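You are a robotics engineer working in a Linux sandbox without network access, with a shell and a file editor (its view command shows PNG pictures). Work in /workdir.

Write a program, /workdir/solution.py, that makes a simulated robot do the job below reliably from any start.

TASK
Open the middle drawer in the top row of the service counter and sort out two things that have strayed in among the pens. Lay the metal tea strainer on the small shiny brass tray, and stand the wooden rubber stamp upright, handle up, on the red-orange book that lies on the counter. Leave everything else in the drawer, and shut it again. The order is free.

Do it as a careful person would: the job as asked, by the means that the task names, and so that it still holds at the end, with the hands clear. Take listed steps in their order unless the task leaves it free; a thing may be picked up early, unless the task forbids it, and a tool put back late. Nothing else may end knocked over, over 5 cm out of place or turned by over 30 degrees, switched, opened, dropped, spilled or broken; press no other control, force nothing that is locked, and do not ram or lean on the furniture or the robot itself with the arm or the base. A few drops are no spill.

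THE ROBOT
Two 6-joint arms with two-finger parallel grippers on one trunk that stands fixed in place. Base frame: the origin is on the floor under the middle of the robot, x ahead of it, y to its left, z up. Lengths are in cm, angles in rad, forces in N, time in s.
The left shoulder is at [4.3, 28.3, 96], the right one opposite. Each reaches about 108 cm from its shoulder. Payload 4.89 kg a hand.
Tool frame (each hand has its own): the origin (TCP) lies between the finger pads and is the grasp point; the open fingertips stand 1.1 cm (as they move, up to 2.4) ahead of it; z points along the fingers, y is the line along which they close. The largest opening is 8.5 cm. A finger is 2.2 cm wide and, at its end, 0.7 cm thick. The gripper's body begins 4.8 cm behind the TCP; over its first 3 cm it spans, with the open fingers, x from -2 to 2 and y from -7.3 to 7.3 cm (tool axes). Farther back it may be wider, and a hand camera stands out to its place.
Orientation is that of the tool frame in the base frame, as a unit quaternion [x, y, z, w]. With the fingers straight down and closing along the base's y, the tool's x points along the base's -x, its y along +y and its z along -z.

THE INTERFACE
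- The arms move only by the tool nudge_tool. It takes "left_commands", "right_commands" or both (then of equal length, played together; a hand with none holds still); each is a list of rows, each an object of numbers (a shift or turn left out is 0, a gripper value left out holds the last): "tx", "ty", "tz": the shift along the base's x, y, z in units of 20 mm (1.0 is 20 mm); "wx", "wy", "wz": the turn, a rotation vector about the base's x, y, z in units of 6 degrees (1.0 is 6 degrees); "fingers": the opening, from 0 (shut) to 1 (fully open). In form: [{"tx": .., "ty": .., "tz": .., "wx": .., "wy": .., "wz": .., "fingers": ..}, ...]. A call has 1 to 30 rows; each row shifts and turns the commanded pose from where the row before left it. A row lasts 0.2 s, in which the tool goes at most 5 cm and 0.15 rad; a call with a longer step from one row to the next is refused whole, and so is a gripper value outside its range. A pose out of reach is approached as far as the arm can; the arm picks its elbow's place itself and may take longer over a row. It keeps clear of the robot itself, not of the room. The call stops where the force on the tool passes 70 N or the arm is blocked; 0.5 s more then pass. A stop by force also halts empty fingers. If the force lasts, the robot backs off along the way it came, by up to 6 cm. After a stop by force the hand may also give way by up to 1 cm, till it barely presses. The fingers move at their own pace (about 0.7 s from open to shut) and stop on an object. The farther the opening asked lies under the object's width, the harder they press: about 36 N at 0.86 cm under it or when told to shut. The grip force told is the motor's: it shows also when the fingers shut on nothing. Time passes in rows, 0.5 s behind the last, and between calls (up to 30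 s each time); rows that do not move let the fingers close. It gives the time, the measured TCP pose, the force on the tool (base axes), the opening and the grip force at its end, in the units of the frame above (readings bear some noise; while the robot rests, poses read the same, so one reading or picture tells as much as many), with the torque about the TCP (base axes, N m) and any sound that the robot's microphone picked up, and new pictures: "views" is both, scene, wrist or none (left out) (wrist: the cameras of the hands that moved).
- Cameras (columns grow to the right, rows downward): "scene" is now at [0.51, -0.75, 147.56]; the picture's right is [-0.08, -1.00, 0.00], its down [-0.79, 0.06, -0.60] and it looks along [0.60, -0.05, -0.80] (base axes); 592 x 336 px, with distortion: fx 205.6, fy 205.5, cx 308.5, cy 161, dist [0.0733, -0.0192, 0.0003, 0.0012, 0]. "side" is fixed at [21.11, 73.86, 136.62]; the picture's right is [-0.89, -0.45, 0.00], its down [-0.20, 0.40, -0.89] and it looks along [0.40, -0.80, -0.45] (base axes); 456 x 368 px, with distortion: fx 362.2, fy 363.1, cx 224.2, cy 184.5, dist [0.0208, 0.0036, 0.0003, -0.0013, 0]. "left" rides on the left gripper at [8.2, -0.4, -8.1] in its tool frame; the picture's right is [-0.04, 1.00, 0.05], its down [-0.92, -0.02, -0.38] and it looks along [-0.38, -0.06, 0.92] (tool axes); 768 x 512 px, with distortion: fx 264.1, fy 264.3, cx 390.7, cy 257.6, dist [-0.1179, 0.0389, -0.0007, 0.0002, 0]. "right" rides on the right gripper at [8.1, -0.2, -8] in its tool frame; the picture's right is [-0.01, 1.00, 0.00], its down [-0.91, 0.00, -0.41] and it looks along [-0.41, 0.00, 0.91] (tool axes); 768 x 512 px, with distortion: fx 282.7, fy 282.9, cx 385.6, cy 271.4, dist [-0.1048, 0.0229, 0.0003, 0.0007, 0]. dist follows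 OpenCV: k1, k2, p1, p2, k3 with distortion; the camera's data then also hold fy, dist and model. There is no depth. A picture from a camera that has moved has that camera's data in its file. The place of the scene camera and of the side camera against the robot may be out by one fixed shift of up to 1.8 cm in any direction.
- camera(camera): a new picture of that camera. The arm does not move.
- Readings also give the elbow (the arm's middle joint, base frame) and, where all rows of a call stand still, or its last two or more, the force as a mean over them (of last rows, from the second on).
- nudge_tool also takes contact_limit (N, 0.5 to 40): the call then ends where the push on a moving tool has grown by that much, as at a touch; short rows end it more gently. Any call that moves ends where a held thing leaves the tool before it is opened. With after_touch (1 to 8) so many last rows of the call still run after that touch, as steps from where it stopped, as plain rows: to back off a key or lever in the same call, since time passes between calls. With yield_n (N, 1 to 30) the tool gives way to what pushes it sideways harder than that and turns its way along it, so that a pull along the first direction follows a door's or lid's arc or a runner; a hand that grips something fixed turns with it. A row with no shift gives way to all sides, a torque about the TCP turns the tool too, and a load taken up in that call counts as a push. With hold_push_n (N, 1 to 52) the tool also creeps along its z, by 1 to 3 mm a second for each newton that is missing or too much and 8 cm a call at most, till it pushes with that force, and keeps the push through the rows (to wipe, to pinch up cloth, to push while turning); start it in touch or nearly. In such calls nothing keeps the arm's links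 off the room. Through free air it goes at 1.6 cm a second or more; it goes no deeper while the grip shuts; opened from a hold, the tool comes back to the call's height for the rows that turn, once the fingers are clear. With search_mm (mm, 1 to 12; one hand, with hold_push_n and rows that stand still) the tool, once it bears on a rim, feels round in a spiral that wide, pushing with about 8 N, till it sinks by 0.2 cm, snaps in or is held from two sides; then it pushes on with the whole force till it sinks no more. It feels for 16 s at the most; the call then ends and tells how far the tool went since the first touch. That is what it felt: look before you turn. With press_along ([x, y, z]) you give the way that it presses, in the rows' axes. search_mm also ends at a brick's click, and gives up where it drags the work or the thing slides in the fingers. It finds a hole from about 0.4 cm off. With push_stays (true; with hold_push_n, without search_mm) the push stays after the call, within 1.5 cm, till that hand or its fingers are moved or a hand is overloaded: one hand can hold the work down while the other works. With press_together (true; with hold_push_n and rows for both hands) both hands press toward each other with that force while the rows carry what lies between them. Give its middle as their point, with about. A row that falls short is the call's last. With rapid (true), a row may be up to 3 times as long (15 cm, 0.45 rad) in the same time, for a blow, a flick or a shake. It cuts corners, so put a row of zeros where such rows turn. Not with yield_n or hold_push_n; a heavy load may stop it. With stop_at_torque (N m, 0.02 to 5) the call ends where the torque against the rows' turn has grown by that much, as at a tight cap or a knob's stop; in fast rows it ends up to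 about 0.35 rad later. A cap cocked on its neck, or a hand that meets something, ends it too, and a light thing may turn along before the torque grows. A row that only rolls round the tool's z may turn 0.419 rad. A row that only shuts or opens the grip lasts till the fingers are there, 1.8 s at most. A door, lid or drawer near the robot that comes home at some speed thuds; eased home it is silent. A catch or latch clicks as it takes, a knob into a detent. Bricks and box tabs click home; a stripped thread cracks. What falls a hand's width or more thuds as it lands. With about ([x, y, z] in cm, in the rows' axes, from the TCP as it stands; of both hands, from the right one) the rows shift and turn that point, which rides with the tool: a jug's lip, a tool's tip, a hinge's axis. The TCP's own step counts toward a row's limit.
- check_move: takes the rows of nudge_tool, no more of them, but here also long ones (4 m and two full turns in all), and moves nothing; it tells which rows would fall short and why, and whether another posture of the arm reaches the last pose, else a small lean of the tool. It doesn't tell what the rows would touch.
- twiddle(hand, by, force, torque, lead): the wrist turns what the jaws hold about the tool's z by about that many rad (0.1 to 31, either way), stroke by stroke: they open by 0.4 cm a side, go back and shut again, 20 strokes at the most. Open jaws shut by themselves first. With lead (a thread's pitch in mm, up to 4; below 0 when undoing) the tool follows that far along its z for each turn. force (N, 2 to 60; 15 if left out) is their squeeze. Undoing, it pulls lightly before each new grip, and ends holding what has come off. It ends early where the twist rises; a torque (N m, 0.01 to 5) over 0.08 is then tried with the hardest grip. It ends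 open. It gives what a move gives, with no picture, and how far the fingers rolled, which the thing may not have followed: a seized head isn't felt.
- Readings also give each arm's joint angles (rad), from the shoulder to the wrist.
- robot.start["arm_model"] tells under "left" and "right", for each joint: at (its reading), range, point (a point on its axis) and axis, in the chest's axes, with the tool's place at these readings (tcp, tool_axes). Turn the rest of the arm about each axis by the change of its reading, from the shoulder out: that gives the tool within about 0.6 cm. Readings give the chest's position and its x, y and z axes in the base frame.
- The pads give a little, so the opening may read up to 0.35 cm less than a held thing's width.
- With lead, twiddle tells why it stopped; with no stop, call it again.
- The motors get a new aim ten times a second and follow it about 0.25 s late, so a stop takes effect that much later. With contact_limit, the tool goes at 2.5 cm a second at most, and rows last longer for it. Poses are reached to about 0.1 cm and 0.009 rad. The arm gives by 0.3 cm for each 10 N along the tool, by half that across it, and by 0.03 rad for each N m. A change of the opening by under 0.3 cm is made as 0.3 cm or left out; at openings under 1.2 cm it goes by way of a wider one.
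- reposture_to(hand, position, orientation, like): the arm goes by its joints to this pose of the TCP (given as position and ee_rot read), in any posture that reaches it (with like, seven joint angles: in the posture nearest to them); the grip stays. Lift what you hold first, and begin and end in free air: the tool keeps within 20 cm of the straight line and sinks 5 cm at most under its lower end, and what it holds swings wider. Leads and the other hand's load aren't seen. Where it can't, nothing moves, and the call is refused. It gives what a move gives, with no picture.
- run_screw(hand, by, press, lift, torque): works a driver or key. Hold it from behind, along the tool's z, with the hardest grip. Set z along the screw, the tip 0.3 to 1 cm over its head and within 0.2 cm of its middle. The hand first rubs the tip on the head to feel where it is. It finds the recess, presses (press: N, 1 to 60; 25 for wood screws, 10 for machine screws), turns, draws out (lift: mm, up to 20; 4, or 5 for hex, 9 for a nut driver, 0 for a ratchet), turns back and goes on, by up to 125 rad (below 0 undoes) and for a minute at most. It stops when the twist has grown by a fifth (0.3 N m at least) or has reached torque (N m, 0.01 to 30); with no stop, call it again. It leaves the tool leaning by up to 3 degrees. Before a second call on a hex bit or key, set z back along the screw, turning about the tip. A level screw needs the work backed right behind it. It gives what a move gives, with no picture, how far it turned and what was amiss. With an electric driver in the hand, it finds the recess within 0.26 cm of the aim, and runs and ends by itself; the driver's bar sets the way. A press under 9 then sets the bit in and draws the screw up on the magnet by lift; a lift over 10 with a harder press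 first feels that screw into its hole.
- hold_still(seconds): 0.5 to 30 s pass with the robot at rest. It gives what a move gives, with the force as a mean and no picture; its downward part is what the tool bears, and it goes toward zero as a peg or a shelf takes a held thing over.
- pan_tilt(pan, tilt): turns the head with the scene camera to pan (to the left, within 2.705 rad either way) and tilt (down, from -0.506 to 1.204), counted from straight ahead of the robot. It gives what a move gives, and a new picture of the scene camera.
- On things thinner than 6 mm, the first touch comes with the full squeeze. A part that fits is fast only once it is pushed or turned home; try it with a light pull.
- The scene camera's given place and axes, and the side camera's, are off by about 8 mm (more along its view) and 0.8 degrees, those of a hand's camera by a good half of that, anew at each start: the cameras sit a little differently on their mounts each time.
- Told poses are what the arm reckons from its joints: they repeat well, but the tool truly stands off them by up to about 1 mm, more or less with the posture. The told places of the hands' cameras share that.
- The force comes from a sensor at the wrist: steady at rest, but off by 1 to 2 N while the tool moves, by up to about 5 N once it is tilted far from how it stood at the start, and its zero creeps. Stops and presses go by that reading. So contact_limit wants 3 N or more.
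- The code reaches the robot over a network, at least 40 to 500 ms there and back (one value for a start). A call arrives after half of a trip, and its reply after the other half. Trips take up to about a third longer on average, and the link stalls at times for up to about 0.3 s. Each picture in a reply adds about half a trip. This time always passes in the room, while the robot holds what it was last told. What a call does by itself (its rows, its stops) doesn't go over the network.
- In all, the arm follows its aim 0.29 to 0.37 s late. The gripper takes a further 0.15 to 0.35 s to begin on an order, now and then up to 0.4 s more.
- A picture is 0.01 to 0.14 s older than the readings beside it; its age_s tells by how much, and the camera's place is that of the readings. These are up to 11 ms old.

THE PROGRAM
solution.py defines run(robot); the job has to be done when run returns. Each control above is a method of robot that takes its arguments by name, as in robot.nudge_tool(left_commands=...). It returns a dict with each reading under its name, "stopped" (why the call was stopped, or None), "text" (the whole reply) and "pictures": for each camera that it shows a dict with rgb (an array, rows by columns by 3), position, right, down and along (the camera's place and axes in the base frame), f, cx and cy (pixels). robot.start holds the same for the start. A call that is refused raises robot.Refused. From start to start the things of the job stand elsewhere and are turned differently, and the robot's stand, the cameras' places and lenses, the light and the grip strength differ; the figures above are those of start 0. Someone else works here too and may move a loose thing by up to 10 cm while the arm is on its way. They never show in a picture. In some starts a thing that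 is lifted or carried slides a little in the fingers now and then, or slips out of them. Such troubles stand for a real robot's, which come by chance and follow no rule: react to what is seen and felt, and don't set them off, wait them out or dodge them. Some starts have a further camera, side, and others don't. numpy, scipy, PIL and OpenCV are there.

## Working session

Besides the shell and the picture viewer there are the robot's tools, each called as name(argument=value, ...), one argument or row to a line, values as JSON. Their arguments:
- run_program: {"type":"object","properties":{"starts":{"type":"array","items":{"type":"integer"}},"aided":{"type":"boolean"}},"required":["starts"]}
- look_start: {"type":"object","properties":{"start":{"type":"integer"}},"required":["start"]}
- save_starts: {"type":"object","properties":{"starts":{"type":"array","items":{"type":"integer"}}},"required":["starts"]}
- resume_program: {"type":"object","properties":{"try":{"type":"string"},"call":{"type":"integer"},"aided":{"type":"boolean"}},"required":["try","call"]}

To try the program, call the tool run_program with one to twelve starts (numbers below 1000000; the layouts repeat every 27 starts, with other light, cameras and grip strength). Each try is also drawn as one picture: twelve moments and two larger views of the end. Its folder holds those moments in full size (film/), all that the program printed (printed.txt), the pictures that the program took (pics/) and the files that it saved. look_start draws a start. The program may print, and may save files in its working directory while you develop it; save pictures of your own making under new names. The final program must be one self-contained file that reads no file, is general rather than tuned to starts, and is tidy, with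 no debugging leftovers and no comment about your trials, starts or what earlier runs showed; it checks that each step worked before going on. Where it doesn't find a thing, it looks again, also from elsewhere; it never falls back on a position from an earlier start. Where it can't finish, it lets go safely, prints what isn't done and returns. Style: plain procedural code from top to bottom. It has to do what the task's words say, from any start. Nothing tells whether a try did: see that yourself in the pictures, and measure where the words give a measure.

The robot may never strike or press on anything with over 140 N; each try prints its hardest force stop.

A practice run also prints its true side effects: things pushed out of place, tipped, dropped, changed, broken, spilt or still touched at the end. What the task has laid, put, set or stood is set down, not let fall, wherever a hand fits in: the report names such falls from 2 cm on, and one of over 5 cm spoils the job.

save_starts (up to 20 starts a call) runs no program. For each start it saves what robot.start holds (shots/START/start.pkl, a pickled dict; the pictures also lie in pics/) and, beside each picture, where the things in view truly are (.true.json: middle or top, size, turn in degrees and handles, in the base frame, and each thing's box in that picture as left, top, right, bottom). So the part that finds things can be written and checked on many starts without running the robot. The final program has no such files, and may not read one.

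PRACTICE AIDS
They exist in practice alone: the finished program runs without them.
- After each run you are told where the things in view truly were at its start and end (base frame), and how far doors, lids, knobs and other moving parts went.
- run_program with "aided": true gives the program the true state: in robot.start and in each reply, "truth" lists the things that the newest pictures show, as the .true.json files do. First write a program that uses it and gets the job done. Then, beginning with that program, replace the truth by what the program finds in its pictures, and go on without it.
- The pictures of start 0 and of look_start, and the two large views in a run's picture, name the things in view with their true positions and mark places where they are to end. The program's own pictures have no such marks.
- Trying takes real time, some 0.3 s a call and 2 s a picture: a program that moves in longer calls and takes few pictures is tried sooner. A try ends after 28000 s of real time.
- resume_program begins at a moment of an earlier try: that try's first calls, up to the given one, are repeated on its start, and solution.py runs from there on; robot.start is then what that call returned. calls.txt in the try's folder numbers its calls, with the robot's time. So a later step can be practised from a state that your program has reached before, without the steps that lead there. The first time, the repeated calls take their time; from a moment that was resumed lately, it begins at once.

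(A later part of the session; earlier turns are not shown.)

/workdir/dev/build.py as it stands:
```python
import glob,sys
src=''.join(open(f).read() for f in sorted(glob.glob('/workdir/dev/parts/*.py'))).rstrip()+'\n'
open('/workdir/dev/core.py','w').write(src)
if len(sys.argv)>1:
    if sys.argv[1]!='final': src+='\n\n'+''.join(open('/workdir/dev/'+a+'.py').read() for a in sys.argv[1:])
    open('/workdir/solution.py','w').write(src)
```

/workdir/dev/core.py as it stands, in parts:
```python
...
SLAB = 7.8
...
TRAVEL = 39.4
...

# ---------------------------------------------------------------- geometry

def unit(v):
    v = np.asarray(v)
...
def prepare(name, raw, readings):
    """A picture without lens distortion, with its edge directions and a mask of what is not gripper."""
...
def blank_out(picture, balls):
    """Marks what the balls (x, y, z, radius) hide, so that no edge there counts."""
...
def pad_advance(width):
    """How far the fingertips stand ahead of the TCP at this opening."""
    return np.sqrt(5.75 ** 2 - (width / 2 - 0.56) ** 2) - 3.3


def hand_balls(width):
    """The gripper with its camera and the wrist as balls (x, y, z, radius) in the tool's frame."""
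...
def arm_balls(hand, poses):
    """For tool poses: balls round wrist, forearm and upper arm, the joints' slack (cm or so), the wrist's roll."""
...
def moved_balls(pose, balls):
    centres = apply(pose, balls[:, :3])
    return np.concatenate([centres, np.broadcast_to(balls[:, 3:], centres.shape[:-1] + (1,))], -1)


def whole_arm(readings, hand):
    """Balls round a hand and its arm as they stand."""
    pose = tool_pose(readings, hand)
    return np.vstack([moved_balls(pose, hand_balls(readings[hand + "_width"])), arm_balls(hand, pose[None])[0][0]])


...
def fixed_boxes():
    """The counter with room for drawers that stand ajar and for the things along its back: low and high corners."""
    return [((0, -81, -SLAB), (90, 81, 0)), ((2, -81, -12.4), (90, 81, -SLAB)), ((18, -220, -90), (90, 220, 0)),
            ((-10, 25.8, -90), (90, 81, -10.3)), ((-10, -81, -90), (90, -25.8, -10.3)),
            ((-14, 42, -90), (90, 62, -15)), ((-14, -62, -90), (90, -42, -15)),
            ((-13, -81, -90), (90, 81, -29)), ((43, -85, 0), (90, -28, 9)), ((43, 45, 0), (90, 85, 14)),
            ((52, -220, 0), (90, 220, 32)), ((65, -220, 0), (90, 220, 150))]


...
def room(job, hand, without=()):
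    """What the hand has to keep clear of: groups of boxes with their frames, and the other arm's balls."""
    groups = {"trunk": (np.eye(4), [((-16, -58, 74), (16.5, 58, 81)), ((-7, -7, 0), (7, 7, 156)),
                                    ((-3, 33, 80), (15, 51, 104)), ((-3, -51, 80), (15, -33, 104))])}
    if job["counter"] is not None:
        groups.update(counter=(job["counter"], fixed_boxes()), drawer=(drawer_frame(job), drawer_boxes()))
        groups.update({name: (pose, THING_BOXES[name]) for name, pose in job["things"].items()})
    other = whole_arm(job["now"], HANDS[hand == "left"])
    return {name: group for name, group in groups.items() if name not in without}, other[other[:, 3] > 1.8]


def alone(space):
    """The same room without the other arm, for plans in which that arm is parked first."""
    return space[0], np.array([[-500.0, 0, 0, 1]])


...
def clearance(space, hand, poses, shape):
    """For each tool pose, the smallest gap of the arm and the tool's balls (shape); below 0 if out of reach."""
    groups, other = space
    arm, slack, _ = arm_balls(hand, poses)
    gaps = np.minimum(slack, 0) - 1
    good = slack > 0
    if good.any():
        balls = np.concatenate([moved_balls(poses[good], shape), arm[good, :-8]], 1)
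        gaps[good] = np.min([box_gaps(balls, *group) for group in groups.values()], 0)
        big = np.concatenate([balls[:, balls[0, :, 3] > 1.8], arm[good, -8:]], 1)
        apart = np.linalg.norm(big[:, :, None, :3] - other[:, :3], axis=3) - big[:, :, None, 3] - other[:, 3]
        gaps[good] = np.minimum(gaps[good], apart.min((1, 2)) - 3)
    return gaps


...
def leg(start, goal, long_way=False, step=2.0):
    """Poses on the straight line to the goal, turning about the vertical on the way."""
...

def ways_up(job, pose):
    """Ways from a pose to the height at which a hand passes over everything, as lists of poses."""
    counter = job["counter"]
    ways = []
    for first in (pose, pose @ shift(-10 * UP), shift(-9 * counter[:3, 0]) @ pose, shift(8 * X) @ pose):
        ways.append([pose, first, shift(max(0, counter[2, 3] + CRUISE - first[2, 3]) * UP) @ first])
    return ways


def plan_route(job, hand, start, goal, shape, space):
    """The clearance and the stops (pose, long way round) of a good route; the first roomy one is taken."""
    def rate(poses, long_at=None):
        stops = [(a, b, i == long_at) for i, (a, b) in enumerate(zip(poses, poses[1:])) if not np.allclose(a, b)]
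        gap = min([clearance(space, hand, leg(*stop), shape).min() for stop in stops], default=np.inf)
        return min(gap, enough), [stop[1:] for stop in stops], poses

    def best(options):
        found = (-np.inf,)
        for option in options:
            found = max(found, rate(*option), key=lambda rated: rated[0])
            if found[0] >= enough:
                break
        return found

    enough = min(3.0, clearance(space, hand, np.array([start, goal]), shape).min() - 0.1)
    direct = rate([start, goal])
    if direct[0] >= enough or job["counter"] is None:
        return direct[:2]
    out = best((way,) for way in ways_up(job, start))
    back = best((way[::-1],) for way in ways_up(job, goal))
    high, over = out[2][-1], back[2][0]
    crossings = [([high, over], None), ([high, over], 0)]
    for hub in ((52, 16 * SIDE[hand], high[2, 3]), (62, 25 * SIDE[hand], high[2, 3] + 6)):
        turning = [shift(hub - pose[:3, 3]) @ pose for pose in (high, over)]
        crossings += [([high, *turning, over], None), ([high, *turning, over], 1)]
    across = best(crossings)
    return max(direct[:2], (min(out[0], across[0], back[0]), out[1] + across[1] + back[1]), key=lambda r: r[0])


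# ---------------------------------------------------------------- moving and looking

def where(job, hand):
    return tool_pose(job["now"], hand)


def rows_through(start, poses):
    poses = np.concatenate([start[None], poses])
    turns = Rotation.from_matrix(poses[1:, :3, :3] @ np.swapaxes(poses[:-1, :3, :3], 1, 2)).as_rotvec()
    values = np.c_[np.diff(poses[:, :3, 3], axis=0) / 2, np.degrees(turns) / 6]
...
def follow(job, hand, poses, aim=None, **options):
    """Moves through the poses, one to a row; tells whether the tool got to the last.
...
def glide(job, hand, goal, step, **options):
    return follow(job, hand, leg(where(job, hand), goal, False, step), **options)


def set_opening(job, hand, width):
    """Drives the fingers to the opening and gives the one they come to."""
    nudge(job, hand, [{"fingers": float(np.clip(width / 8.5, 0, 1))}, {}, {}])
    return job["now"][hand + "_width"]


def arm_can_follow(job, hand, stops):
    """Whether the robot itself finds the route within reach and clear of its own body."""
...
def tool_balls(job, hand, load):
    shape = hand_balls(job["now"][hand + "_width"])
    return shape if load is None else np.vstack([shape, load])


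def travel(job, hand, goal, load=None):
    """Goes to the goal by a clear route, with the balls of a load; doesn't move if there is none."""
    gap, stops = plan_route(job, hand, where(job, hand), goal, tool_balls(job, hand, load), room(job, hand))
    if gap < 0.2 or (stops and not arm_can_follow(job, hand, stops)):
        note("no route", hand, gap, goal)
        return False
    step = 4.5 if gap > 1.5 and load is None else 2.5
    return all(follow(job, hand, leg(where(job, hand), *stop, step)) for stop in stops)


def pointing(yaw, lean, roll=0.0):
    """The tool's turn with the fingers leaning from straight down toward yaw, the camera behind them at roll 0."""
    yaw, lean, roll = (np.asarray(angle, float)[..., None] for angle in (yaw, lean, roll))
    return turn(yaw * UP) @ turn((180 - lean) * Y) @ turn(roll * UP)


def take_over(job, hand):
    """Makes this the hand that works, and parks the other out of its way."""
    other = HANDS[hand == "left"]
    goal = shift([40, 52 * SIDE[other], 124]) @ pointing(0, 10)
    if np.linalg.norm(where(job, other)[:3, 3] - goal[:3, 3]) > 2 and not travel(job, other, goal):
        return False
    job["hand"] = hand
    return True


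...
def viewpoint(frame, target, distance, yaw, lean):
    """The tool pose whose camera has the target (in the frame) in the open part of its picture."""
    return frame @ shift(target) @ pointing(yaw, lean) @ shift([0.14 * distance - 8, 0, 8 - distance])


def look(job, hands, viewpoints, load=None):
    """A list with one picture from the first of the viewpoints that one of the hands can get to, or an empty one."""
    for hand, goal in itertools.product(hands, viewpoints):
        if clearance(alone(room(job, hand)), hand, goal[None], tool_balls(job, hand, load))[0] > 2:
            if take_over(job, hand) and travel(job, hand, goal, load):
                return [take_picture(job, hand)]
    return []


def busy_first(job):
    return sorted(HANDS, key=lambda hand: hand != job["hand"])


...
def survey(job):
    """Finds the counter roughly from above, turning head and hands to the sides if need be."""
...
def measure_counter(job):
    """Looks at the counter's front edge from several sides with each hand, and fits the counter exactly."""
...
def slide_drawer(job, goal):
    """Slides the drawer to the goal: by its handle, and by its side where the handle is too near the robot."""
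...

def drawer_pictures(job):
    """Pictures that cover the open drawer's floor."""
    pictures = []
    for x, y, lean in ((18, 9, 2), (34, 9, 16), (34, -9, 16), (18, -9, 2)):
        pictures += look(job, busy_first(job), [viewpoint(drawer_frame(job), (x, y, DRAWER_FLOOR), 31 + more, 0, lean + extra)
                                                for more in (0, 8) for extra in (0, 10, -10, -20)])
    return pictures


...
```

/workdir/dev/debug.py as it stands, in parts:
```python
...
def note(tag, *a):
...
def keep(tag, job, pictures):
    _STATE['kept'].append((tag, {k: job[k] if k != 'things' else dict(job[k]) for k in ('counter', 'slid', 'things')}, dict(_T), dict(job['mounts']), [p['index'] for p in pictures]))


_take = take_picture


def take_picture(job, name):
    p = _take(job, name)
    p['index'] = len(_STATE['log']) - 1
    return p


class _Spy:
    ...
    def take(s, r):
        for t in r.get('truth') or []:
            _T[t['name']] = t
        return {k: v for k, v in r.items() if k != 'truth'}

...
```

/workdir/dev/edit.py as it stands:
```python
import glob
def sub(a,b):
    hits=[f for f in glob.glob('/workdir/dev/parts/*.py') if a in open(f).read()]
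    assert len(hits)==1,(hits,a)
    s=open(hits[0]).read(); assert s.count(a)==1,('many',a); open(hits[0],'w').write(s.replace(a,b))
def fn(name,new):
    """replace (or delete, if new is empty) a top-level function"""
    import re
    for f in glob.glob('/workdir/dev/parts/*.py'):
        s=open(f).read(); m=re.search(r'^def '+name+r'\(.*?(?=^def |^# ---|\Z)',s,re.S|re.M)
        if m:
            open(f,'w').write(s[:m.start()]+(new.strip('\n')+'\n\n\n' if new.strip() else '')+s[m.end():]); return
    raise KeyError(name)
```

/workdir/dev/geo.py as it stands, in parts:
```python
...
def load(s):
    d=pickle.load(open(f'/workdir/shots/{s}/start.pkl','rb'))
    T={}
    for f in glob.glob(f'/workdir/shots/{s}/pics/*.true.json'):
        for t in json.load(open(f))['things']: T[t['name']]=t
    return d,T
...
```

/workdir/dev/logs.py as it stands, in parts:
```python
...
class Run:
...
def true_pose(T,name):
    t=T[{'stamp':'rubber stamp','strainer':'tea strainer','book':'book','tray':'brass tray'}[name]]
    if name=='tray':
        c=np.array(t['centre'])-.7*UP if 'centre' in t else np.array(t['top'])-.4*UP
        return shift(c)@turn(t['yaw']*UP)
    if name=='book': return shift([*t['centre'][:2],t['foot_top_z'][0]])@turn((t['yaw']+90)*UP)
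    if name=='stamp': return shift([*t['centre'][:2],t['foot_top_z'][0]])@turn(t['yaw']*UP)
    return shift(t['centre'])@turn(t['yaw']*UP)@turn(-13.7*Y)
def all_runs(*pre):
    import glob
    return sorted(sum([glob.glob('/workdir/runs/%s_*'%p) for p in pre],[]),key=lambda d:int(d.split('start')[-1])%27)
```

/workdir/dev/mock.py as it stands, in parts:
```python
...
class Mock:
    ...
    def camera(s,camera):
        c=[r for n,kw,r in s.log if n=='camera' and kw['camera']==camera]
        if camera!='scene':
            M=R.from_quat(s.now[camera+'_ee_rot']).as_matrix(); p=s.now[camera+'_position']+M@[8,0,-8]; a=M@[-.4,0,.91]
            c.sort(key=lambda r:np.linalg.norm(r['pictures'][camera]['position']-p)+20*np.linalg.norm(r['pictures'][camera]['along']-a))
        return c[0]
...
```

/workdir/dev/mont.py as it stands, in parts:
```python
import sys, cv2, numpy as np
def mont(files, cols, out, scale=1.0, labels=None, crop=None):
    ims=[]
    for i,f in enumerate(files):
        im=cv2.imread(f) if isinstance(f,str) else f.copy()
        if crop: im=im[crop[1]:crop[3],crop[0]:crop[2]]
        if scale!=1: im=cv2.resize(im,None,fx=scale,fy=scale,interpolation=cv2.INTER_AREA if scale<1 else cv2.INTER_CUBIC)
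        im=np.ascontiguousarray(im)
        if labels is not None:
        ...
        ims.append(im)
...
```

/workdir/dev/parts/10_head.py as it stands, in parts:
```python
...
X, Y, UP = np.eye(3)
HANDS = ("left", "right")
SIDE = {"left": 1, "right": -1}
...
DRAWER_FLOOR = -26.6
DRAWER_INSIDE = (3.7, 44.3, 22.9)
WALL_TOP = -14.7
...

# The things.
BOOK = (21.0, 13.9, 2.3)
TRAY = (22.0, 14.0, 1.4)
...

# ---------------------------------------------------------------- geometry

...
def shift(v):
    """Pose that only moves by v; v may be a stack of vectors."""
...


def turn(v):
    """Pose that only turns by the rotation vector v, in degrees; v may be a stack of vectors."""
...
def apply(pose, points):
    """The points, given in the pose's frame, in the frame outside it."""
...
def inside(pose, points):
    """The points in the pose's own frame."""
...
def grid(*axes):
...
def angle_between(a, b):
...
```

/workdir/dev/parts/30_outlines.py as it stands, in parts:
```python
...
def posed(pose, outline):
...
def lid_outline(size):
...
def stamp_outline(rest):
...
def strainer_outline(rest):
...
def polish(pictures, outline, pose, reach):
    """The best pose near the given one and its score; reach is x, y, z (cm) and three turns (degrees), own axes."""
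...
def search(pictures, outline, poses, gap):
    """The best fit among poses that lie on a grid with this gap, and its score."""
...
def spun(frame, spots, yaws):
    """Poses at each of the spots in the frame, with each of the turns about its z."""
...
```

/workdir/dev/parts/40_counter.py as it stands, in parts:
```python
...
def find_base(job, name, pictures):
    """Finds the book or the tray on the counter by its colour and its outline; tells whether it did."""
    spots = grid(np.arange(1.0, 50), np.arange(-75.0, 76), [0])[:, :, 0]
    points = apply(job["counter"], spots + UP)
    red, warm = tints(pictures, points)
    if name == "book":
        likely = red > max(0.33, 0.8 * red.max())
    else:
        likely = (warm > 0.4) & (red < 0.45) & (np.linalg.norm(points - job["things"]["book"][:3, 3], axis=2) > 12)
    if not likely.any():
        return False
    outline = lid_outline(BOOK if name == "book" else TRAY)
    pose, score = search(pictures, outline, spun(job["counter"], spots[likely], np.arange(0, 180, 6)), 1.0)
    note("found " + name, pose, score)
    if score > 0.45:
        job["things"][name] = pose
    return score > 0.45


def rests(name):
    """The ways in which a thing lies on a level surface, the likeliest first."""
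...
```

View /workdir/dev/m0.png

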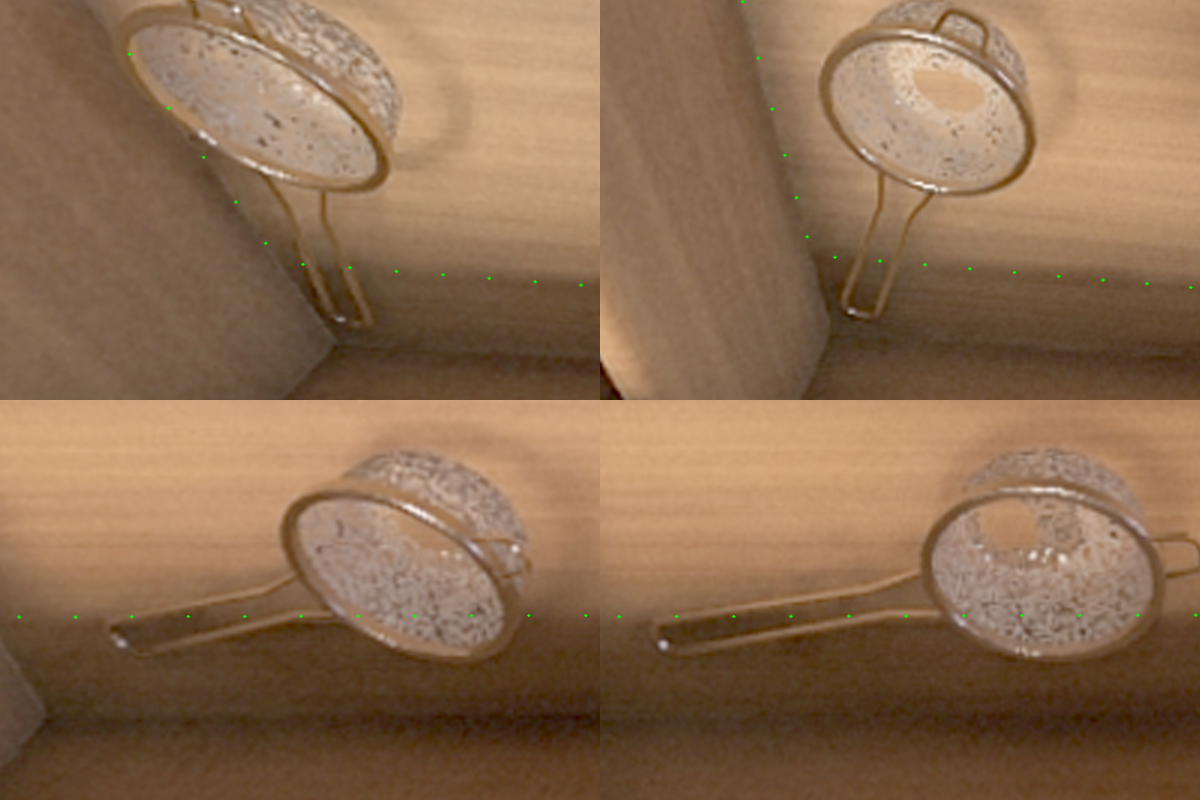

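```bash
cd /workdir/dev
python3 - <<'E'
from edit import *
import re
s=open('parts/10_head.py').read()
a=s.index('# The things.'); b=s.index('# ------')
s=s[:a]+'''# The things. A stamp's frame lies in its foot; a strainer's in the middle of its wires, x toward the bowl.
GOES_ON = {"stamp": "book", "strainer": "tray"}
SIZE = {"book": np.array([21.0, 13.9, 2.4]), "tray": np.array([22.0, 14.0, 1.4])}
TOP = {"book": 2.4, "tray": 0.4}
BLOCK = (6.2, 3.0, 1.95)
KNOB_HEIGHT, KNOB_RADIUS = 6.35, 1.38
RING_AT, RING_RADIUS = 4.6, 3.4
BALLS = {
    "stamp": np.array([(x, y, 1, 1.0) for x in (-2.3, 0, 2.3) for y in (-0.7, 0.7)] + [(0, 0, 3.6, 1), (0, 0, 6.35, 1.45)]),
    "strainer": np.array([(x, 0, 0, 0.8) for x in (-8.5, -6.4, -4.3, -2.2, 0, 8.5)] + [(RING_AT, 0, -0.3, 3.4)]),
}
BOXES = {
    "book": [((-10.5, -7, 0), (10.5, 7, 2.4))],
    "tray": [((-11, -7, 0), (11, 7, 0.4)), ((-11, 6.6, 0), (11, 7, 1.4)), ((-11, -7, 0), (11, -6.6, 1.4)),
             ((10.6, -7, 0), (11, 7, 1.4)), ((-11, -7, 0), (-10.6, 7, 1.4))],
    "stamp": [((-3.1, -1.5, 0), (3.1, 1.5, 2)), ((-1.3, -1.3, 2), (1.3, 1.3, 7.8))],
    "strainer": [((-9.2, -0.9, -0.2), (9.2, 0.9, 0.2)), ((1.4, -3.2, -3.1), (7.8, 3.2, 0.3))],
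}


'''+s[b:]
s=s.replace("(3.7, 44.3, 22.9)","(3.7, 49.5, 22.9)")
open('parts/10_head.py','w').write(s)
sub("THING_BOXES[name]","BOXES[name]")
sub('lid_outline(BOOK if name == "book" else TRAY)','lid_outline(SIZE[name])')
sub("((43, -85, 0), (90, -28, 9))","((34, -85, 0), (90, -28, 3)), ((41, -85, 0), (90, -28, 9))")
fn('ways_up','''
def ways_up(job, pose):
    """Ways from a pose to a height at which the hand can pass over the counter, as lists of poses."""
    counter = job["counter"]
    firsts = [pose, pose @ shift(-5 * UP), pose @ shift(-11 * UP), shift(6 * UP) @ pose,
              shift(-9 * counter[:3, 0]) @ pose, shift(4 * UP - 14 * counter[:3, 0]) @ pose]
    return [[pose, first, shift(max(0, counter[2, 3] + height - first[2, 3]) * UP + ahead * X) @ first]
            for first in firsts for height, ahead in ((12, 0), (21, 0), (21, 12))]
''')
fn('plan_route','''
def plan_route(job, hand, start, goal, shape, space):
    """The stops (pose, long way round) of a short and roomy route, or None. A load stays over drawer or counter."""
    rated = {}

    def rate(a, b, long_way=False):
        key = (a.tobytes(), b.tobytes(), long_way)
        if key not in rated:
            poses = leg(a, b, long_way)
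            gaps = clearance(space, hand, poses, shape)
            x, y, _ = inside(job["counter"], poses[:, :3, 3]).T
            over_floor = (x < 4) & ((np.abs(y) > 18) | (x < 8 - job["slid"])) & (len(shape) > len(hand_balls(0)))
            cost = (1 + 4 * np.maximum(3 - gaps, 0) ** 2 + 1000 * (gaps < least) + 10 * over_floor).sum()
            rated[key] = (cost, gaps.min(), long_way)
            if gaps.min() < -1 and not long_way and angle_between(a, b) > 20:
                rated[key] = min(rated[key], rate(a, b, True))
        return rated[key]

    def legs(way):
        return [(*rate(a, b), b) for a, b in zip(way, way[1:]) if not np.allclose(a, b)]

    def cost(way):
        return sum(part[0] for part in legs(way))

    least = min(0.3, clearance(space, hand, start[None], shape)[0] - 0.25)
    way = [start, goal]
    if rate(start, goal)[1] < 2.5 or len(shape) > len(hand_balls(0)):
        out, back = min(ways_up(job, start), key=cost), min((w[::-1] for w in ways_up(job, goal)), key=cost)
        height = max(out[-1][2, 3], back[0][2, 3])
        hubs = [(52, 16 * SIDE[hand], height + 6), (64, 25 * SIDE[hand], height + 6)]
        hubs += [(*apply(job["counter"], (6, y, 0))[:2], height) for y in (-12, 12)]
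        turns = [[]] + [[shift(hub - pose[:3, 3]) @ pose for pose in (out[-1], back[0])] for hub in hubs]
        way = min(way, *(out + middle + back for middle in turns), key=cost)
        for _ in way[2:]:
            way = min([way[:i] + way[i + 1:] for i in range(1, len(way) - 1)] + [way], key=cost)
    if any(gap < least for _, gap, _, _ in legs(way)):
        return None
    return [(pose, long_way) for _, _, long_way, pose in legs(way)]
''')
fn('travel','''
def travel(job, hand, goal, load=None):
    """Goes to the goal by a clear route, with the balls of a load; doesn't move if there is none."""
    stops = plan_route(job, hand, where(job, hand), goal, tool_balls(job, hand, load), room(job, hand))
    if stops is None or (stops and not arm_can_follow(job, hand, stops)):
        note("no route", hand, stops is None, goal)
        return False
    return all(follow(job, hand, leg(where(job, hand), *stop, 4.0 if load is None else 2.5)) for stop in stops)
''')
fn('drawer_pictures','')
open('parts/75_things.py','w').write('''# ---------------------------------------------------------------- looking for the stamp and the strainer

def outline_of(name, rest):
    return stamp_outline(rest) if name == "stamp" else strainer_outline(rest)


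def look_over(job, centre, askew=0):
    """Pictures from four sides of the place round a point (in the counter's frame) in the drawer or on the counter."""
    pictures = []
    for x, y, lean in ((-8, 9, 2), (8, 9, 16), (8, -9, 16), (-8, -9, 2)):
        viewpoints = [viewpoint(job["counter"], centre + (x, y, 0), 31 + more, askew, lean + extra)
                      for extra in (0, 10, -10, 20, -20, 30) for more in (0, 8)]
        pictures += look(job, busy_first(job), viewpoints)
    return pictures


def surface_spots(job, centre, radius):
    """A grid of points round the centre, on the drawer's floor or on whatever is uppermost on the counter."""
    offsets = np.arange(-radius, radius, 0.7)
    spots = centre + grid(offsets, offsets, [0]).reshape(-1, 3)
    if centre[2] < 0:
        return spots
    for base, size in SIZE.items():
        over = np.abs(inside(job["things"][base], apply(job["counter"], spots))) < size / 2
        spots[over[:, 0] & over[:, 1], 2] = TOP[base]
    return spots[spots[:, 0] > 0]


def find_thing(job, name, pictures, centre, radius):
    """Finds the stamp or the strainer near the centre, however it lies; tells whether it did."""
    poses = spun(job["counter"], surface_spots(job, centre, radius), np.arange(0, 360, 15 if name == "stamp" else 8))
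    fits = []
    for rest in rests(name):
        pose, score = search(pictures, outline_of(name, rest), poses, 0.7)
        fits.append((score, pose @ rest))
        note("fit " + name, pose @ rest, score)
        if score > SURE[name]:
            break
    score, pose = max(fits, key=lambda fit: fit[0])
    keep("find " + name, job, pictures)
    if score > LIKELY[name]:
        job["things"][name] = pose
    return score > LIKELY[name]


def locate(job, name):
    """Looks for a thing: first where it was last known to be, then over the rest of drawer and counter."""
    drawer = np.array([np.mean(DRAWER_INSIDE[:2]) - job["slid"], 0, DRAWER_FLOOR])
    centres = [drawer] * int(job["slid"] > 20) + [np.array([20.0, y, 0]) for y in (-32, 0, 32)]
    last = inside(job["counter"], job["things"].pop(name)[:3, 3]) if name in job["things"] else drawer
    centres.sort(key=lambda centre: abs(centre[1] - last[1]) + 30 * ((centre[2] < 0) != (last[0] < 0 or last[2] < -2)))
    for centre, askew in [(centres[0], 0), (centres[0], 25)] + list(itertools.product(centres[1:], [0])) + [(c, -25) for c in centres]:
        pictures = look_over(job, centre, askew)
        if centre is drawer:
            for other in GOES_ON.keys() - job["things"].keys() - {name}:
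                find_thing(job, other, pictures, centre, 22)
        if len(pictures) > 1 and find_thing(job, name, pictures, centre, 22):
            return True
    return False


def still_there(job, name, pictures):
    """Whether close pictures show the thing where it is thought to be; they also refine its place."""
    pose = job["things"][name]
    lie = shift(-pose[:3, 3]) @ pose
    outline = posed(lie, lid_outline(SIZE[name])) if name in SIZE else outline_of(name, lie)
    place, score = polish(pictures, outline, shift(pose[:3, 3]), (0.4, 0.4, 0, 0, 0, 2))
    note("still " + name, place @ lie, score)
    keep("still " + name, job, pictures)
    if score > STILL[name]:
        job["things"][name] = place @ lie
    return score > STILL[name]


SURE = {"stamp": 0.34, "strainer": 0.52}
LIKELY = {"stamp": 0.28, "strainer": 0.33}
STILL = {"stamp": 0.22, "strainer": 0.3, "book": 0.45, "tray": 0.45}


''')
open('parts/80_move.py','w').write('''# ---------------------------------------------------------------- choosing how to take a thing and where to put it

def grips(name):
    """Where a thing can be held: tool poses in its frame, its width there, the opening to come with, and a cost."""
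    if name == "stamp":
        parts = [(KNOB_HEIGHT * UP, np.arange(0, 180, 15), [0], 2.7, 5.2, 1.8, 0)]
    else:
        parts = [(-0.9 * X, [0], (-12, 0, 12), 1.6, 3.8, 1.2, 0), (-3 * X, [0], (-12, 0, 12), 1.6, 3.8, 0.9, 0.6),
                 (RING_AT * X, np.arange(-45, 46, 15), (-12, 0, 12), 6.4, 8.5, 1.8, 0.8)]
    for spot, yaws, tips, width, opening, depth, cost in parts:
        yaw, tip, lean, roll = grid(yaws, tips, np.arange(-90, 91, 10), (0, 180)).reshape(-1, 4).T
        poses = shift(spot) @ turn(np.outer(yaw, UP)) @ turn(np.outer(tip, X)) @ pointing(0, lean, roll)
        yield poses @ shift((depth - pad_advance(width)) * UP), width, opening, cost + np.abs(tip) / 15


def pose_costs(space, hand, poses, width, opening):
    """How awkward it is to close or open the fingers at each pose and to come and go; infinite if it can't be done."""
    shape = np.vstack([hand_balls(opening), hand_balls(width)[hand_balls(width)[:, 2] > 0]])
    costs = np.full(len(poses), np.inf)
    good = (np.abs(poses[:, 2, 1]) < 0.4) & (poses[:, 2, 2] < 0.01)
    for back in (0, 4, APPROACH):
        good[good] = clearance(space, hand, poses[good] @ shift(-back * UP), shape) > 0.35
    roomy = clearance(space, hand, poses[good], shape[shape[:, 2] < -1.5])
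    slack = arm_balls(hand, poses[good])[1]
    costs[good] = 3 * (1 + poses[good, 2, 2]) + np.maximum(2.2 - roomy, 0) ** 2 + 0.3 * np.maximum(3 - slack, 0)
    return costs


def places(job, name, pose):
    """Poses in which the thing, now at this pose, may end on its base, and their costs."""
    if name == "stamp":
        spots, yaws, rest = grid((-5, -2.5, 0, 2.5, 5), (-2.5, 0, 2.5), [0]), np.arange(0, 360, 15), np.eye(4)
    else:
        spots, yaws = grid([0], (-1.5, 0, 1.5), [0]), np.add.outer((0, 180), (0, -10, 10, -20, 20)).ravel()
        rest = rests(name)[int(pose[2, 2] < 0)]
    base = job["things"][GOES_ON[name]] @ shift(TOP[GOES_ON[name]] * UP)
    poses = spun(base, spots, yaws)
    askew = np.abs(poses[:, :3, 0] @ base[:3, 1]) * (name == "strainer")
    return poses @ rest, 0.5 * np.linalg.norm(poses[:, :3, 3] - base[:3, 3], axis=1) + askew


def set_downs(job, name, hand, pose, grip):
    """Costs and tool poses for setting down the thing that is gripped at this pose, the best first."""
    poses, costs = places(job, name, pose)
    tools = poses @ grip["pose"]
    costs += pose_costs(alone(room(job, hand, (name,))), hand, tools, grip["width"], grip["opening"])
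    _, slack, rolls = arm_balls(hand, shift(HOVER * UP) @ tools)
    costs += np.where(slack > 0, 0.2 * np.abs(rolls - arm_balls(hand, (pose @ grip["pose"])[None])[2]), np.inf)
    return [(costs[i], tools[i]) for i in np.argsort(costs)[:6] if np.isfinite(costs[i])]


def lifted(tool):
    return shift(2 * UP) @ tool @ shift(-3 * UP)


def load_of(name, grip):
    return moved_balls(np.linalg.inv(grip["pose"]), BALLS[name])


def plan_move(job, name, failed):
    """The best hand and grip with which the thing can be both taken and put on its base, or None."""
    pose = job["things"][name]
    takes, plans = [], []
    for hand, (poses, width, opening, costs) in itertools.product(HANDS, grips(name)):
        space, tools = alone(room(job, hand, (name,))), pose @ poses
        costs = costs + pose_costs(space, hand, tools, width, opening) + 0.2 * (hand != job["hand"])
        costs[clearance(space, hand, lifted(tools), hand_balls(width)) < 0.5] = np.inf
        for old_hand, old in failed:
            costs += 1.5 * (old_hand == hand) * (np.abs(poses - old["pose"]).max((1, 2)) < 0.5)
        takes += [(cost, hand, {"pose": own, "width": width, "opening": opening})
                  for cost, own in zip(costs, poses) if np.isfinite(cost)]
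    for cost, hand, grip in sorted(takes, key=lambda take: take[0]):
        if sum(plan[0] < cost + 0.5 for plan in plans) > 8:
            break
        plans += [(cost + more, hand, grip, tool) for more, tool in set_downs(job, name, hand, pose, grip)[:1]]
    for cost, hand, grip, tool in sorted(plans, key=lambda plan: plan[0])[:12]:
        shape = np.vstack([hand_balls(grip["width"]), load_of(name, grip)])
        space = alone(room(job, hand, (name,)))
        if plan_route(job, hand, lifted(pose @ grip["pose"]), shift(HOVER * UP) @ tool, shape, space) is not None:
            note("plan", name, hand, cost, grip["width"], pose @ grip["pose"], tool, len(takes), len(plans))
            return hand, grip
    note("no plan", name, len(takes), len(plans))
    return None


APPROACH = 8.0
HOVER = 5.0


''')
sub("    good = slack > 0\n","    good = slack > 0\n") 
E
python3 build.py; cat > cases.py <<'E'
from logs import *
import os
F='/workdir/dev/cases.pkl'
C=pickle.load(open(F,'rb')) if os.path.exists(F) else {}
if __name__=='__main__':
    for d in all_runs(*sys.argv[1:]):
        s=int(d.split('start')[-1])%27
        if s in C: continue
        r=Run(d); T=[k[2] for k in r.kept if k[0] in('inside','find stamp','find strainer')][0]
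        back=shift((T['middle top drawer']['now']-39.2)*r.C[:3,0])
        C[s]=dict(counter=r.C,slid=39.2,hand='right',now={k:v for k,v in r.start.items() if k not in('pictures','truth')},things={n:(back if n in GOES_ON else np.eye(4))@true_pose(T,n) for n in BOXES})
    pickle.dump(C,open(F,'wb')); print(sorted(C))
E
python3 cases.py 009 010; cat > t15.py <<'E'
from cases import *
import time
def show(*a):
    if a[0]=='plan':
        _,n,h,c,w,g,t,nt,npl=a; l=lambda P:round(np.degrees(np.arccos(-P[2,2]-1e-9)))
        sp=alone(room(job,h,(n,))); sh=hand_balls({2.7:5.2,1.6:3.8,6.4:8.5}[w])
        print(n,h,'cost %.1f'%c,w,'lean',l(g),'gap %.1f'%clearance(sp,h,g[None],sh[sh[:,2]<-1.5])[0],'at',inside(job['things'][GOES_ON[n]],t[:3,3])[:2].round(1),nt,npl,end=' ')
    else: print(*a,end=' ')
core.note=show
if __name__=='__main__':
  for s,job in sorted(C.items()):
    print(s,end=': ')
    for n in GOES_ON:
        t=time.time(); plan_move(job,n,[]); print('%.1fs'%(time.time()-t),end=' | ')
        if n=='stamp': job['things'][n]=job['things']['book']@shift(2.4*UP)
    print()
E
python3 t15.py
```

```text
[0, 1, 2, 3, 4, 5, 6, 7, 8, 9, 10, 11, 12, 13, 14, 19]
0: stamp left cost 2.0 2.7 lean 40 gap 1.6 at [-0.3 -0.2] 17 15 0.6s | strainer right cost 1.1 1.6 lean 16 gap 3.2 at [0.5 0.2] 518 41 1.0s | 
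1: stamp left cost 0.5 2.7 lean 10 gap 2.8 at [-0.1  0. ] 249 62 1.6s | strainer right cost 1.1 6.4 lean 7 gap 3.0 at [-4.5  0. ] 288 9 0.5s | 
2: stamp left cost 0.2 2.7 lean 0 gap 3.8 at [ 0. -0.] 284 9 1.3s | strainer right cost 0.2 1.6 lean 4 gap 3.4 at [ 1. -0.] 334 9 0.6s | 
3: stamp left cost 0.2 2.7 lean 0 gap 3.4 at [0. 0.] 237 9 1.2s | strainer right cost 0.1 1.6 lean 4 gap 2.1 at [-1.  0.] 512 9 0.6s | 
4: stamp left cost 0.8 2.7 lean 20 gap 2.9 at [-0.2  0. ] 93 20 0.9s | strainer right cost 0.2 1.6 lean 6 gap 2.6 at [-0.7  0. ] 400 10 0.6s | 
5: stamp left cost 0.6 2.7 lean 10 gap 2.4 at [-0.1  0.1] 156 26 0.9s | strainer right cost 0.1 1.6 lean 4 gap 4.2 at [1. 0.] 352 9 0.6s | 
6: stamp left cost 1.4 2.7 lean 30 gap 2.5 at [-0.3  0. ] 223 73 2.1s | strainer right cost 2.7 6.4 lean 39 gap 1.9 at [-4.5 -0. ] 28 13 0.4s | 
7: stamp left cost 0.6 2.7 lean 20 gap 7.0 at [-0.1  0.1] 398 57 2.2s | strainer left cost 1.8 1.6 lean 34 gap 1.6 at [1.6 0. ] 201 10 1.0s | 
8: stamp right cost 2.0 2.7 lean 40 gap 3.8 at [-0.4 -0.1] 24 20 0.5s | strainer right cost 1.6 6.4 lean 29 gap 2.3 at [ 4.5 -0. ] 37 12 0.3s | 
9: stamp left cost 0.7 2.7 lean 10 gap 4.4 at [-0.1  0. ] 341 40 2.1s | strainer right cost 1.6 6.4 lean 17 gap 1.5 at [ 4.5 -0. ] 104 15 0.5s | 
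10: stamp right cost 3.5 2.7 lean 40 gap 1.6 at [-0.3 -2.8] 361 91 2.3s | strainer left cost 1.9 1.6 lean 34 gap 2.5 at [-1.5 -0.5] 58 13 0.5s | 
11: stamp right cost 1.4 2.7 lean 40 gap 2.3 at [-0.3 -0.2] 44 24 0.8s | strainer right cost 3.3 6.4 lean 22 gap 0.8 at [ 4.5 -0. ] 12 8 0.5s | 
12: stamp left cost 0.4 2.7 lean 10 gap 1.9 at [-0.1 -0.1] 125 9 0.9s | strainer right cost 0.0 1.6 lean 4 gap 3.8 at [-1.  0.] 413 9 0.6s | 
13: stamp left cost 0.3 2.7 lean 10 gap 2.5 at [-0.1  0.1] 145 9 1.1s | strainer right cost 0.1 1.6 lean 4 gap 2.8 at [ 1. -0.] 536 10 0.7s | 
14: stamp left cost 0.3 2.7 lean 10 gap 4.7 at [-0.   0.1] 351 31 2.4s | strainer right cost 0.1 1.6 lean 4 gap 4.3 at [ 1. -0.] 525 13 0.7s | 
19: stamp left cost 0.5 2.7 lean 10 gap 2.2 at [-0.1  0.1] 189 22 1.0s | strainer right cost 0.3 1.6 lean 4 gap 3.7 at [-1.  0.] 549 9 0.7s | 
```

```bash
cd /workdir/dev && python3 - <<'E'
from edit import *
sub('''APPROACH = 8.0
HOVER = 5.0


''','''# ---------------------------------------------------------------- putting a thing away

def holding(job, hand):
    return job["now"][hand + "_width"] > 0.12


def let_go(job, hand, grip):
    set_opening(job, hand, grip["opening"])
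    glide(job, hand, where(job, hand) @ shift(-APPROACH * UP), 1.2)


def pick_up(job, name, hand, grip):
    """Closes in on the thing, checking on the way that it is still there, and lifts it; tells whether it is held."""
    if not take_over(job, hand):
        return False
    set_opening(job, hand, grip["opening"])
    ready = job["things"][name] @ grip["pose"] @ shift(-APPROACH * UP)
    if not travel(job, hand, ready):
        return False
    for back in (3.5, 0):
        if not (still_there(job, name, [take_picture(job, hand)])
                and glide(job, hand, job["things"][name] @ grip["pose"] @ shift(-back * UP), 0.5, contact_limit=5)):
            glide(job, hand, ready, 1.2)
            return False
    if abs(set_opening(job, hand, 0) - grip["width"]) > 0.8:
        let_go(job, hand, grip)
        return False
    glide(job, hand, lifted(where(job, hand)), 0.8)
    return True


def lower(job, hand, tool):
    """Lowers the held thing toward the tool pose until it is felt to touch down."""
    if glide(job, hand, shift(1.5 * UP) @ tool, 0.5, contact_limit=4):
        glide(job, hand, shift(-3 * UP) @ tool, 0.2, contact_limit=4)


def carry(job, name, hand, grip, origin):
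    """Brings the held thing over its base, once that is seen in place; gives the tool pose to set it down, or None."""
    base, load = GOES_ON[name], load_of(name, grip)
    for _ in range(3):
        for _, tool in set_downs(job, name, hand, origin, grip):
            if holding(job, hand) and travel(job, hand, shift(HOVER * UP) @ tool, load):
                break
        else:
            return None
        if still_there(job, base, [take_picture(job, hand, load)]):
            return tool
        if not locate_base(job, base, load):
            return None
    return None


def put_down(job, name, hand, grip):
    """Sets the held thing on its base, or failing that back where it was. Notes where it will have ended."""
    origin = job["things"].pop(name)
    tool = carry(job, name, hand, grip, origin)
    if tool is None and holding(job, hand):
        tool = origin @ grip["pose"]
        travel(job, hand, lifted(tool), load_of(name, grip))
    if holding(job, hand):
        lower(job, hand, tool)
    pose = where(job, hand) @ np.linalg.inv(grip["pose"])
    if holding(job, hand):
        let_go(job, hand, grip)
    else:
        print(f"The {name} slipped out of the fingers.")
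        x, _, z = inside(job["counter"], pose[:3, 3])
        pose = shift((DRAWER_FLOOR * (x < 0) - z) * UP) @ pose
    job["things"][name] = pose


def is_put_away(job, name):
    base = GOES_ON[name]
    pose = np.linalg.inv(job["things"][base]) @ job["things"][name]
    within = (np.abs(apply(pose, BALLS[name][:, :3])) < SIZE[base] / 2)[:, :2].all()
    return within and (name != "stamp" or pose[2, 2] > 0.97)


def put_away(job, name):
    """Moves the thing to its base until the pictures show it there; tells whether they do."""
    failed = []
    found = name in job["things"] or locate(job, name)
    for _ in range(8):
        if not found or is_put_away(job, name):
            break
        plan = plan_move(job, name, failed)
        if plan is None:
            break
        if pick_up(job, name, *plan):
            put_down(job, name, *plan)
        else:
            failed.append(plan)
        found = locate(job, name)
    return found and is_put_away(job, name)


''')
sub('''SURE = {"stamp": 0.34, "strainer": 0.52}
LIKELY = {"stamp": 0.28, "strainer": 0.33}
STILL = {"stamp": 0.22, "strainer": 0.3, "book": 0.45, "tray": 0.45}


''','')
sub('''

# ---------------------------------------------------------------- geometry''','''
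# Outline scores: to take a fit without trying other ways of lying, to take it at all, and to confirm a known place.
SURE = {"stamp": 0.34, "strainer": 0.52}
LIKELY = {"stamp": 0.28, "strainer": 0.33, "book": 0.45, "tray": 0.45}
STILL = {"stamp": 0.22, "strainer": 0.3, "book": 0.4, "tray": 0.4}

APPROACH = 8.0
HOVER = 5.0


# ---------------------------------------------------------------- geometry''')
sub('''    if score > 0.45:
        job["things"][name] = pose
    return score > 0.45''','''    if score > LIKELY[name]:
        job["things"][name] = pose
    return score > LIKELY[name]''')
fn('take_picture','''
def take_picture(job, name, load=None):
    picture = prepare(name, job["robot"].camera(camera=name)["pictures"][name], job["now"])
    picture["pose"] = picture["told"] @ job["mounts"].get(name, np.eye(4))
    for hand in HANDS:
        blank_out(picture, whole_arm(job["now"], hand))
    if load is not None:
        blank_out(picture, moved_balls(where(job, name), load))
    return picture
''')
sub("return [take_picture(job, hand)]","return [take_picture(job, hand, load)]")
fn('look_over','''
def look_over(job, centre, askew=0, load=None):
    """Pictures from four sides of the place round a point (in the counter's frame) in the drawer or on the counter."""
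    pictures = []
    for x, y, lean in ((-8, 9, 2), (8, 9, 16), (8, -9, 16), (-8, -9, 2)):
        viewpoints = [viewpoint(job["counter"], centre + (x, y, 0), 31 + more, askew, lean + extra)
                      for extra in (0, 10, -10, 20, -20, 30) for more in (0, 8)]
        pictures += look(job, busy_first(job) if load is None else [job["hand"]], viewpoints, load)
    return pictures


def counter_centres():
    return [np.array([20.0, y, 0]) for y in (0, -32, 32)]


def locate_base(job, name, load=None):
    """Looks for the book or the tray: first where it was last known to be, then over the rest of the counter."""
    centres = counter_centres()
    if name in job["things"]:
        centres.insert(0, inside(job["counter"], job["things"][name][:3, 3]) * (0.8, 1, 0))
    return any(find_base(job, name, look_over(job, centre, 0, load)) for centre in centres)
''')
fn('locate','''
def locate(job, name):
    """Looks for a thing: first where it was last known to be, then over the rest of drawer and counter."""
    drawer = np.array([np.mean(DRAWER_INSIDE[:2]) - job["slid"], 0, DRAWER_FLOOR])
    first = drawer
    if name in job["things"]:
        x, y, z = inside(job["counter"], job["things"][name][:3, 3])
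        first = drawer if z < -SLAB else np.array([np.clip(x, 10, 24), y, 0])
    others = [drawer] * int(job["slid"] > 20) + counter_centres()
    for centre, askew in [(first, 0), (first, 25)] + [(centre, -15) for centre in others]:
        pictures = look_over(job, centre, askew)
        if len(pictures) < 2:
            continue
        if centre is drawer:
            for other in GOES_ON.keys() - job["things"].keys() - {name}:
                find_thing(job, other, pictures, centre)
        else:
            for base in SIZE:
                find_base(job, base, pictures)
        if find_thing(job, name, pictures, centre):
            return True
    return False
''')
sub("def surface_spots(job, centre, radius):","def surface_spots(job, centre):")
sub("np.arange(-radius, radius, 0.7)","np.arange(-22, 22, 0.7)")
sub("def find_thing(job, name, pictures, centre, radius):","def find_thing(job, name, pictures, centre):")
sub("surface_spots(job, centre, radius), np","surface_spots(job, centre), np")
fn('take_over','''
def park(job, hand):
    goal = shift([40, 52 * SIDE[hand], 124]) @ pointing(0, 10)
    return np.linalg.norm(where(job, hand)[:3, 3] - goal[:3, 3]) < 2 or travel(job, hand, goal)


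def take_over(job, hand):
    """Makes this the hand that works, and parks the other out of its way."""
    job["hand"] = hand
    return park(job, HANDS[hand == "left"])
''')
open('parts/90_run.py','w').write('''# ---------------------------------------------------------------- the job

def work(job, undone):
    """Does the steps in turn and strikes each off once it is seen to be done."""
    if not (survey(job) and measure_counter(job)):
        print("The counter wasn't found.")
        return
    for base in SIZE:
        if not (find_base(job, base, job["album"]["left"] + job["album"]["right"]) or locate_base(job, base)):
            print(f"The {base} wasn't found.")
            return
    if slide_drawer(job, TRAVEL) or job["slid"] > 20:
        for name in list(GOES_ON) * 2:
            if name in undone and put_away(job, name):
                del undone[name]
    job["things"] = {name: pose for name, pose in job["things"].items() if pose[2, 3] > job["counter"][2, 3] - SLAB}
    if slide_drawer(job, 0):
        del undone["drawer"]


def run(robot):
    job = {"robot": robot, "now": robot.start, "hand": "right", "counter": None, "slid": 8.0, "things": {},
           "mounts": {}, "album": {hand: [] for hand in HANDS}}
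    undone = {"stamp": "standing the stamp on the book", "strainer": "laying the strainer on the tray",
              "drawer": "shutting the drawer"}
    try:
        work(job, undone)
        for hand in busy_first(job):
            park(job, hand)
    except robot.Refused as refusal:
        print(f"The robot refused a move: {refusal}")
    print("Not done: " + ", ".join(undone.values()) + "." if undone else "All done.")
''')
s=open('debug.py').read()
s=s.replace("def take_picture(job, name):\n    p = _take(job, name)","def take_picture(job, name, load=None):\n    p = _take(job, name, load)")
open('debug.py','w').write(s)
E
python3 build.py debug; timeout 300 python3 mock.py ../runs/010_start5 | grep -v "  call" | cut -c1-220 | head -40
```

```text
NOTE 8 survey <[64.57 -4.75 85.  ] yaw -0.2 tilt 0.0> 0.44 0.43  ERR <[-0.59  0.09  0.3 ] yaw -0.0 tilt 0.0>
NOTE 36 counter <[65.19 -5.23 84.58] yaw -0.2 tilt 0.0> 0.80  ERR <[ 0.03 -0.39 -0.12] yaw 0.0 tilt 0.0>
NOTE 36 found book <[91.31 13.53 84.58] yaw 167.5 tilt 0.0> 0.75  TRUE [91.2, 13.7, 85.8] -103.0 90
NOTE 36 found tray <[ 81.41 -11.7   84.58] yaw 156.2 tilt 0.0> 0.70  TRUE [81.3, -11.4, 85.4] 156.0 0
NOTE 42 handle <[54.37 -4.78 68.99] yaw -0.2 tilt 0.0> 0.65  ERR [-0.03  0.02 -0.01]
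NOTE 42 options ((right handle_hold 90 30.98) (right handle_hold -90 30.98) (left handle_hold 90 22.07)) 
NOTE 50 options ((right wall_hold (11 -1 0) 39.40) (right wall_hold (15 -1 0) 39.40) (right wall_hold (15 -1 15) 39.40)) 
NOTE 71 fit strainer <[ 52.13 -16.44  60.43] yaw 8.1 tilt 13.7> 0.67  TRUE [52.0, -16.2, 60.4] 8.0 3
NOTE 71 fit stamp <[34.33 -0.36 57.98] yaw 22.6 tilt 0.0> 0.42  TRUE [34.4, -0.3, 62.0] 23.0 0
NOTE 71 plan stamp left 0.62 2.70 <[34.43 -0.32 64.91] yaw 22.6 tilt 170.0> <[91.23 13.6  93.91] yaw 137.5 tilt 170.0> 149 35 
NOTE 77 still stamp <[34.33 -0.36 57.98] yaw 22.6 tilt 0.0> 0.00  TRUE [66.8, -0.5, 62.0] 23.0 0
NOTE 90 fit stamp <[66.91 -0.83 57.98] yaw 55.3 tilt 0.0> 0.28  TRUE [66.8, -0.5, 62.0] 23.0 0
NOTE 90 fit stamp <[64.61  0.91 59.53] yaw 56.0 tilt 91.5> 0.28  TRUE [66.8, -0.5, 62.0] 23.0 0
NOTE 90 fit stamp <[74.78 -5.7  61.58] yaw -32.0 tilt 112.0> 0.30  TRUE [66.8, -0.5, 62.0] 23.0 0
NOTE 90 no plan stamp 0 0 
NOTE 90 plan strainer right 0.32 1.60 <[ 51.18 -16.57  61.46] yaw -171.9 tilt 176.3> <[ 80.53 -11.32  88.46] yaw 156.2 tilt 176.3> 418 9 
NOTE 96 still strainer <[ 51.9  -16.56  60.43] yaw 6.9 tilt 13.7> 0.72  TRUE [52.0, -16.2, 60.4] 8.0 3
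NOTE 98 still strainer <[ 51.7  -16.34  60.43] yaw 7.5 tilt 13.7> 0.42  TRUE [52.0, -16.2, 60.4] 8.0 3
NOTE 105 still tray <[ 81.79 -11.39  84.58] yaw 154.9 tilt 0.0> 0.68  TRUE [81.3, -11.4, 85.4] 156.0 0
NOTE 121 found book <[91.32 13.77 84.58] yaw 167.2 tilt 0.0> 0.59  TRUE [91.2, 13.7, 85.8] -103.0 90
NOTE 121 found tray <[ 81.61 -11.39  84.58] yaw 156.2 tilt 0.0> 0.77  TRUE [81.3, -11.4, 85.4] 156.0 0
NOTE 121 fit strainer <[86.69  6.91 87.03] yaw -179.7 tilt 13.7> 0.40  TRUE [84.4, -16.3, 60.4] 8.0 0
NOTE 121 fit strainer <[87.33  8.7  84.83] yaw 167.7 tilt 180.0> 0.46  TRUE [84.4, -16.3, 60.4] 8.0 0
NOTE 121 fit strainer <[92.15  6.34 87.68] yaw -1.0 tilt 0.0> 0.40  TRUE [84.4, -16.3, 60.4] 8.0 0
NOTE 121 no plan strainer 0 0 
NOTE 121 no plan stamp 0 0 
NOTE 121 no plan strainer 0 0 
NOTE 121 options ((right wall_hold (8 -1 0) 21.45) (left wall_hold (8 1 15) 20.95) (left wall_hold (8 1 0) 21.45)) 
NOTE 129 options ((right handle_hold 90 0.00) (right handle_hold -90 0.00) (left handle_hold 90 0.00)) 
NOTE 145 handle <[54.38 -4.8  68.97] yaw -0.2 tilt 0.0> 0.65  ERR [-0.02  0.   -0.03]
NOTE 145 options ((right handle_hold 90 0.00) (right handle_hold -90 0.00) (left handle_hold 90 0.00)) 
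NOTE 160 handle <[54.37 -4.78 68.99] yaw -0.2 tilt 0.0> 0.65  ERR [-0.03  0.02 -0.01]
NOTE 160 options ((right handle_hold 90 0.00) (right handle_hold -90 0.00) (left handle_hold 90 0.00)) 
NOTE 175 handle <[54.38 -4.8  68.97] yaw -0.2 tilt 0.0> 0.65  ERR [-0.02  0.   -0.03]
NOTE 175 options ((right handle_hold 90 0.00) (right handle_hold -90 0.00) (left handle_hold 90 0.00)) 
NOTE 190 handle <[54.37 -4.78 68.99] yaw -0.2 tilt 0.0> 0.65  ERR [-0.03  0.02 -0.01]
NOTE 190 options ((right handle_hold 90 0.00) (right handle_hold -90 0.00) (left handle_hold 90 0.00)) 
NOTE 205 handle <[54.38 -4.8  68.97] yaw -0.2 tilt 0.0> 0.65  ERR [-0.02  0.   -0.03]
NOTE 205 options ((right handle_hold 90 0.00) (right handle_hold -90 0.00) (left handle_hold 90 0.00)) 
Not done: standing the stamp on the book, laying the strainer on the tray, shutting the drawer.
```

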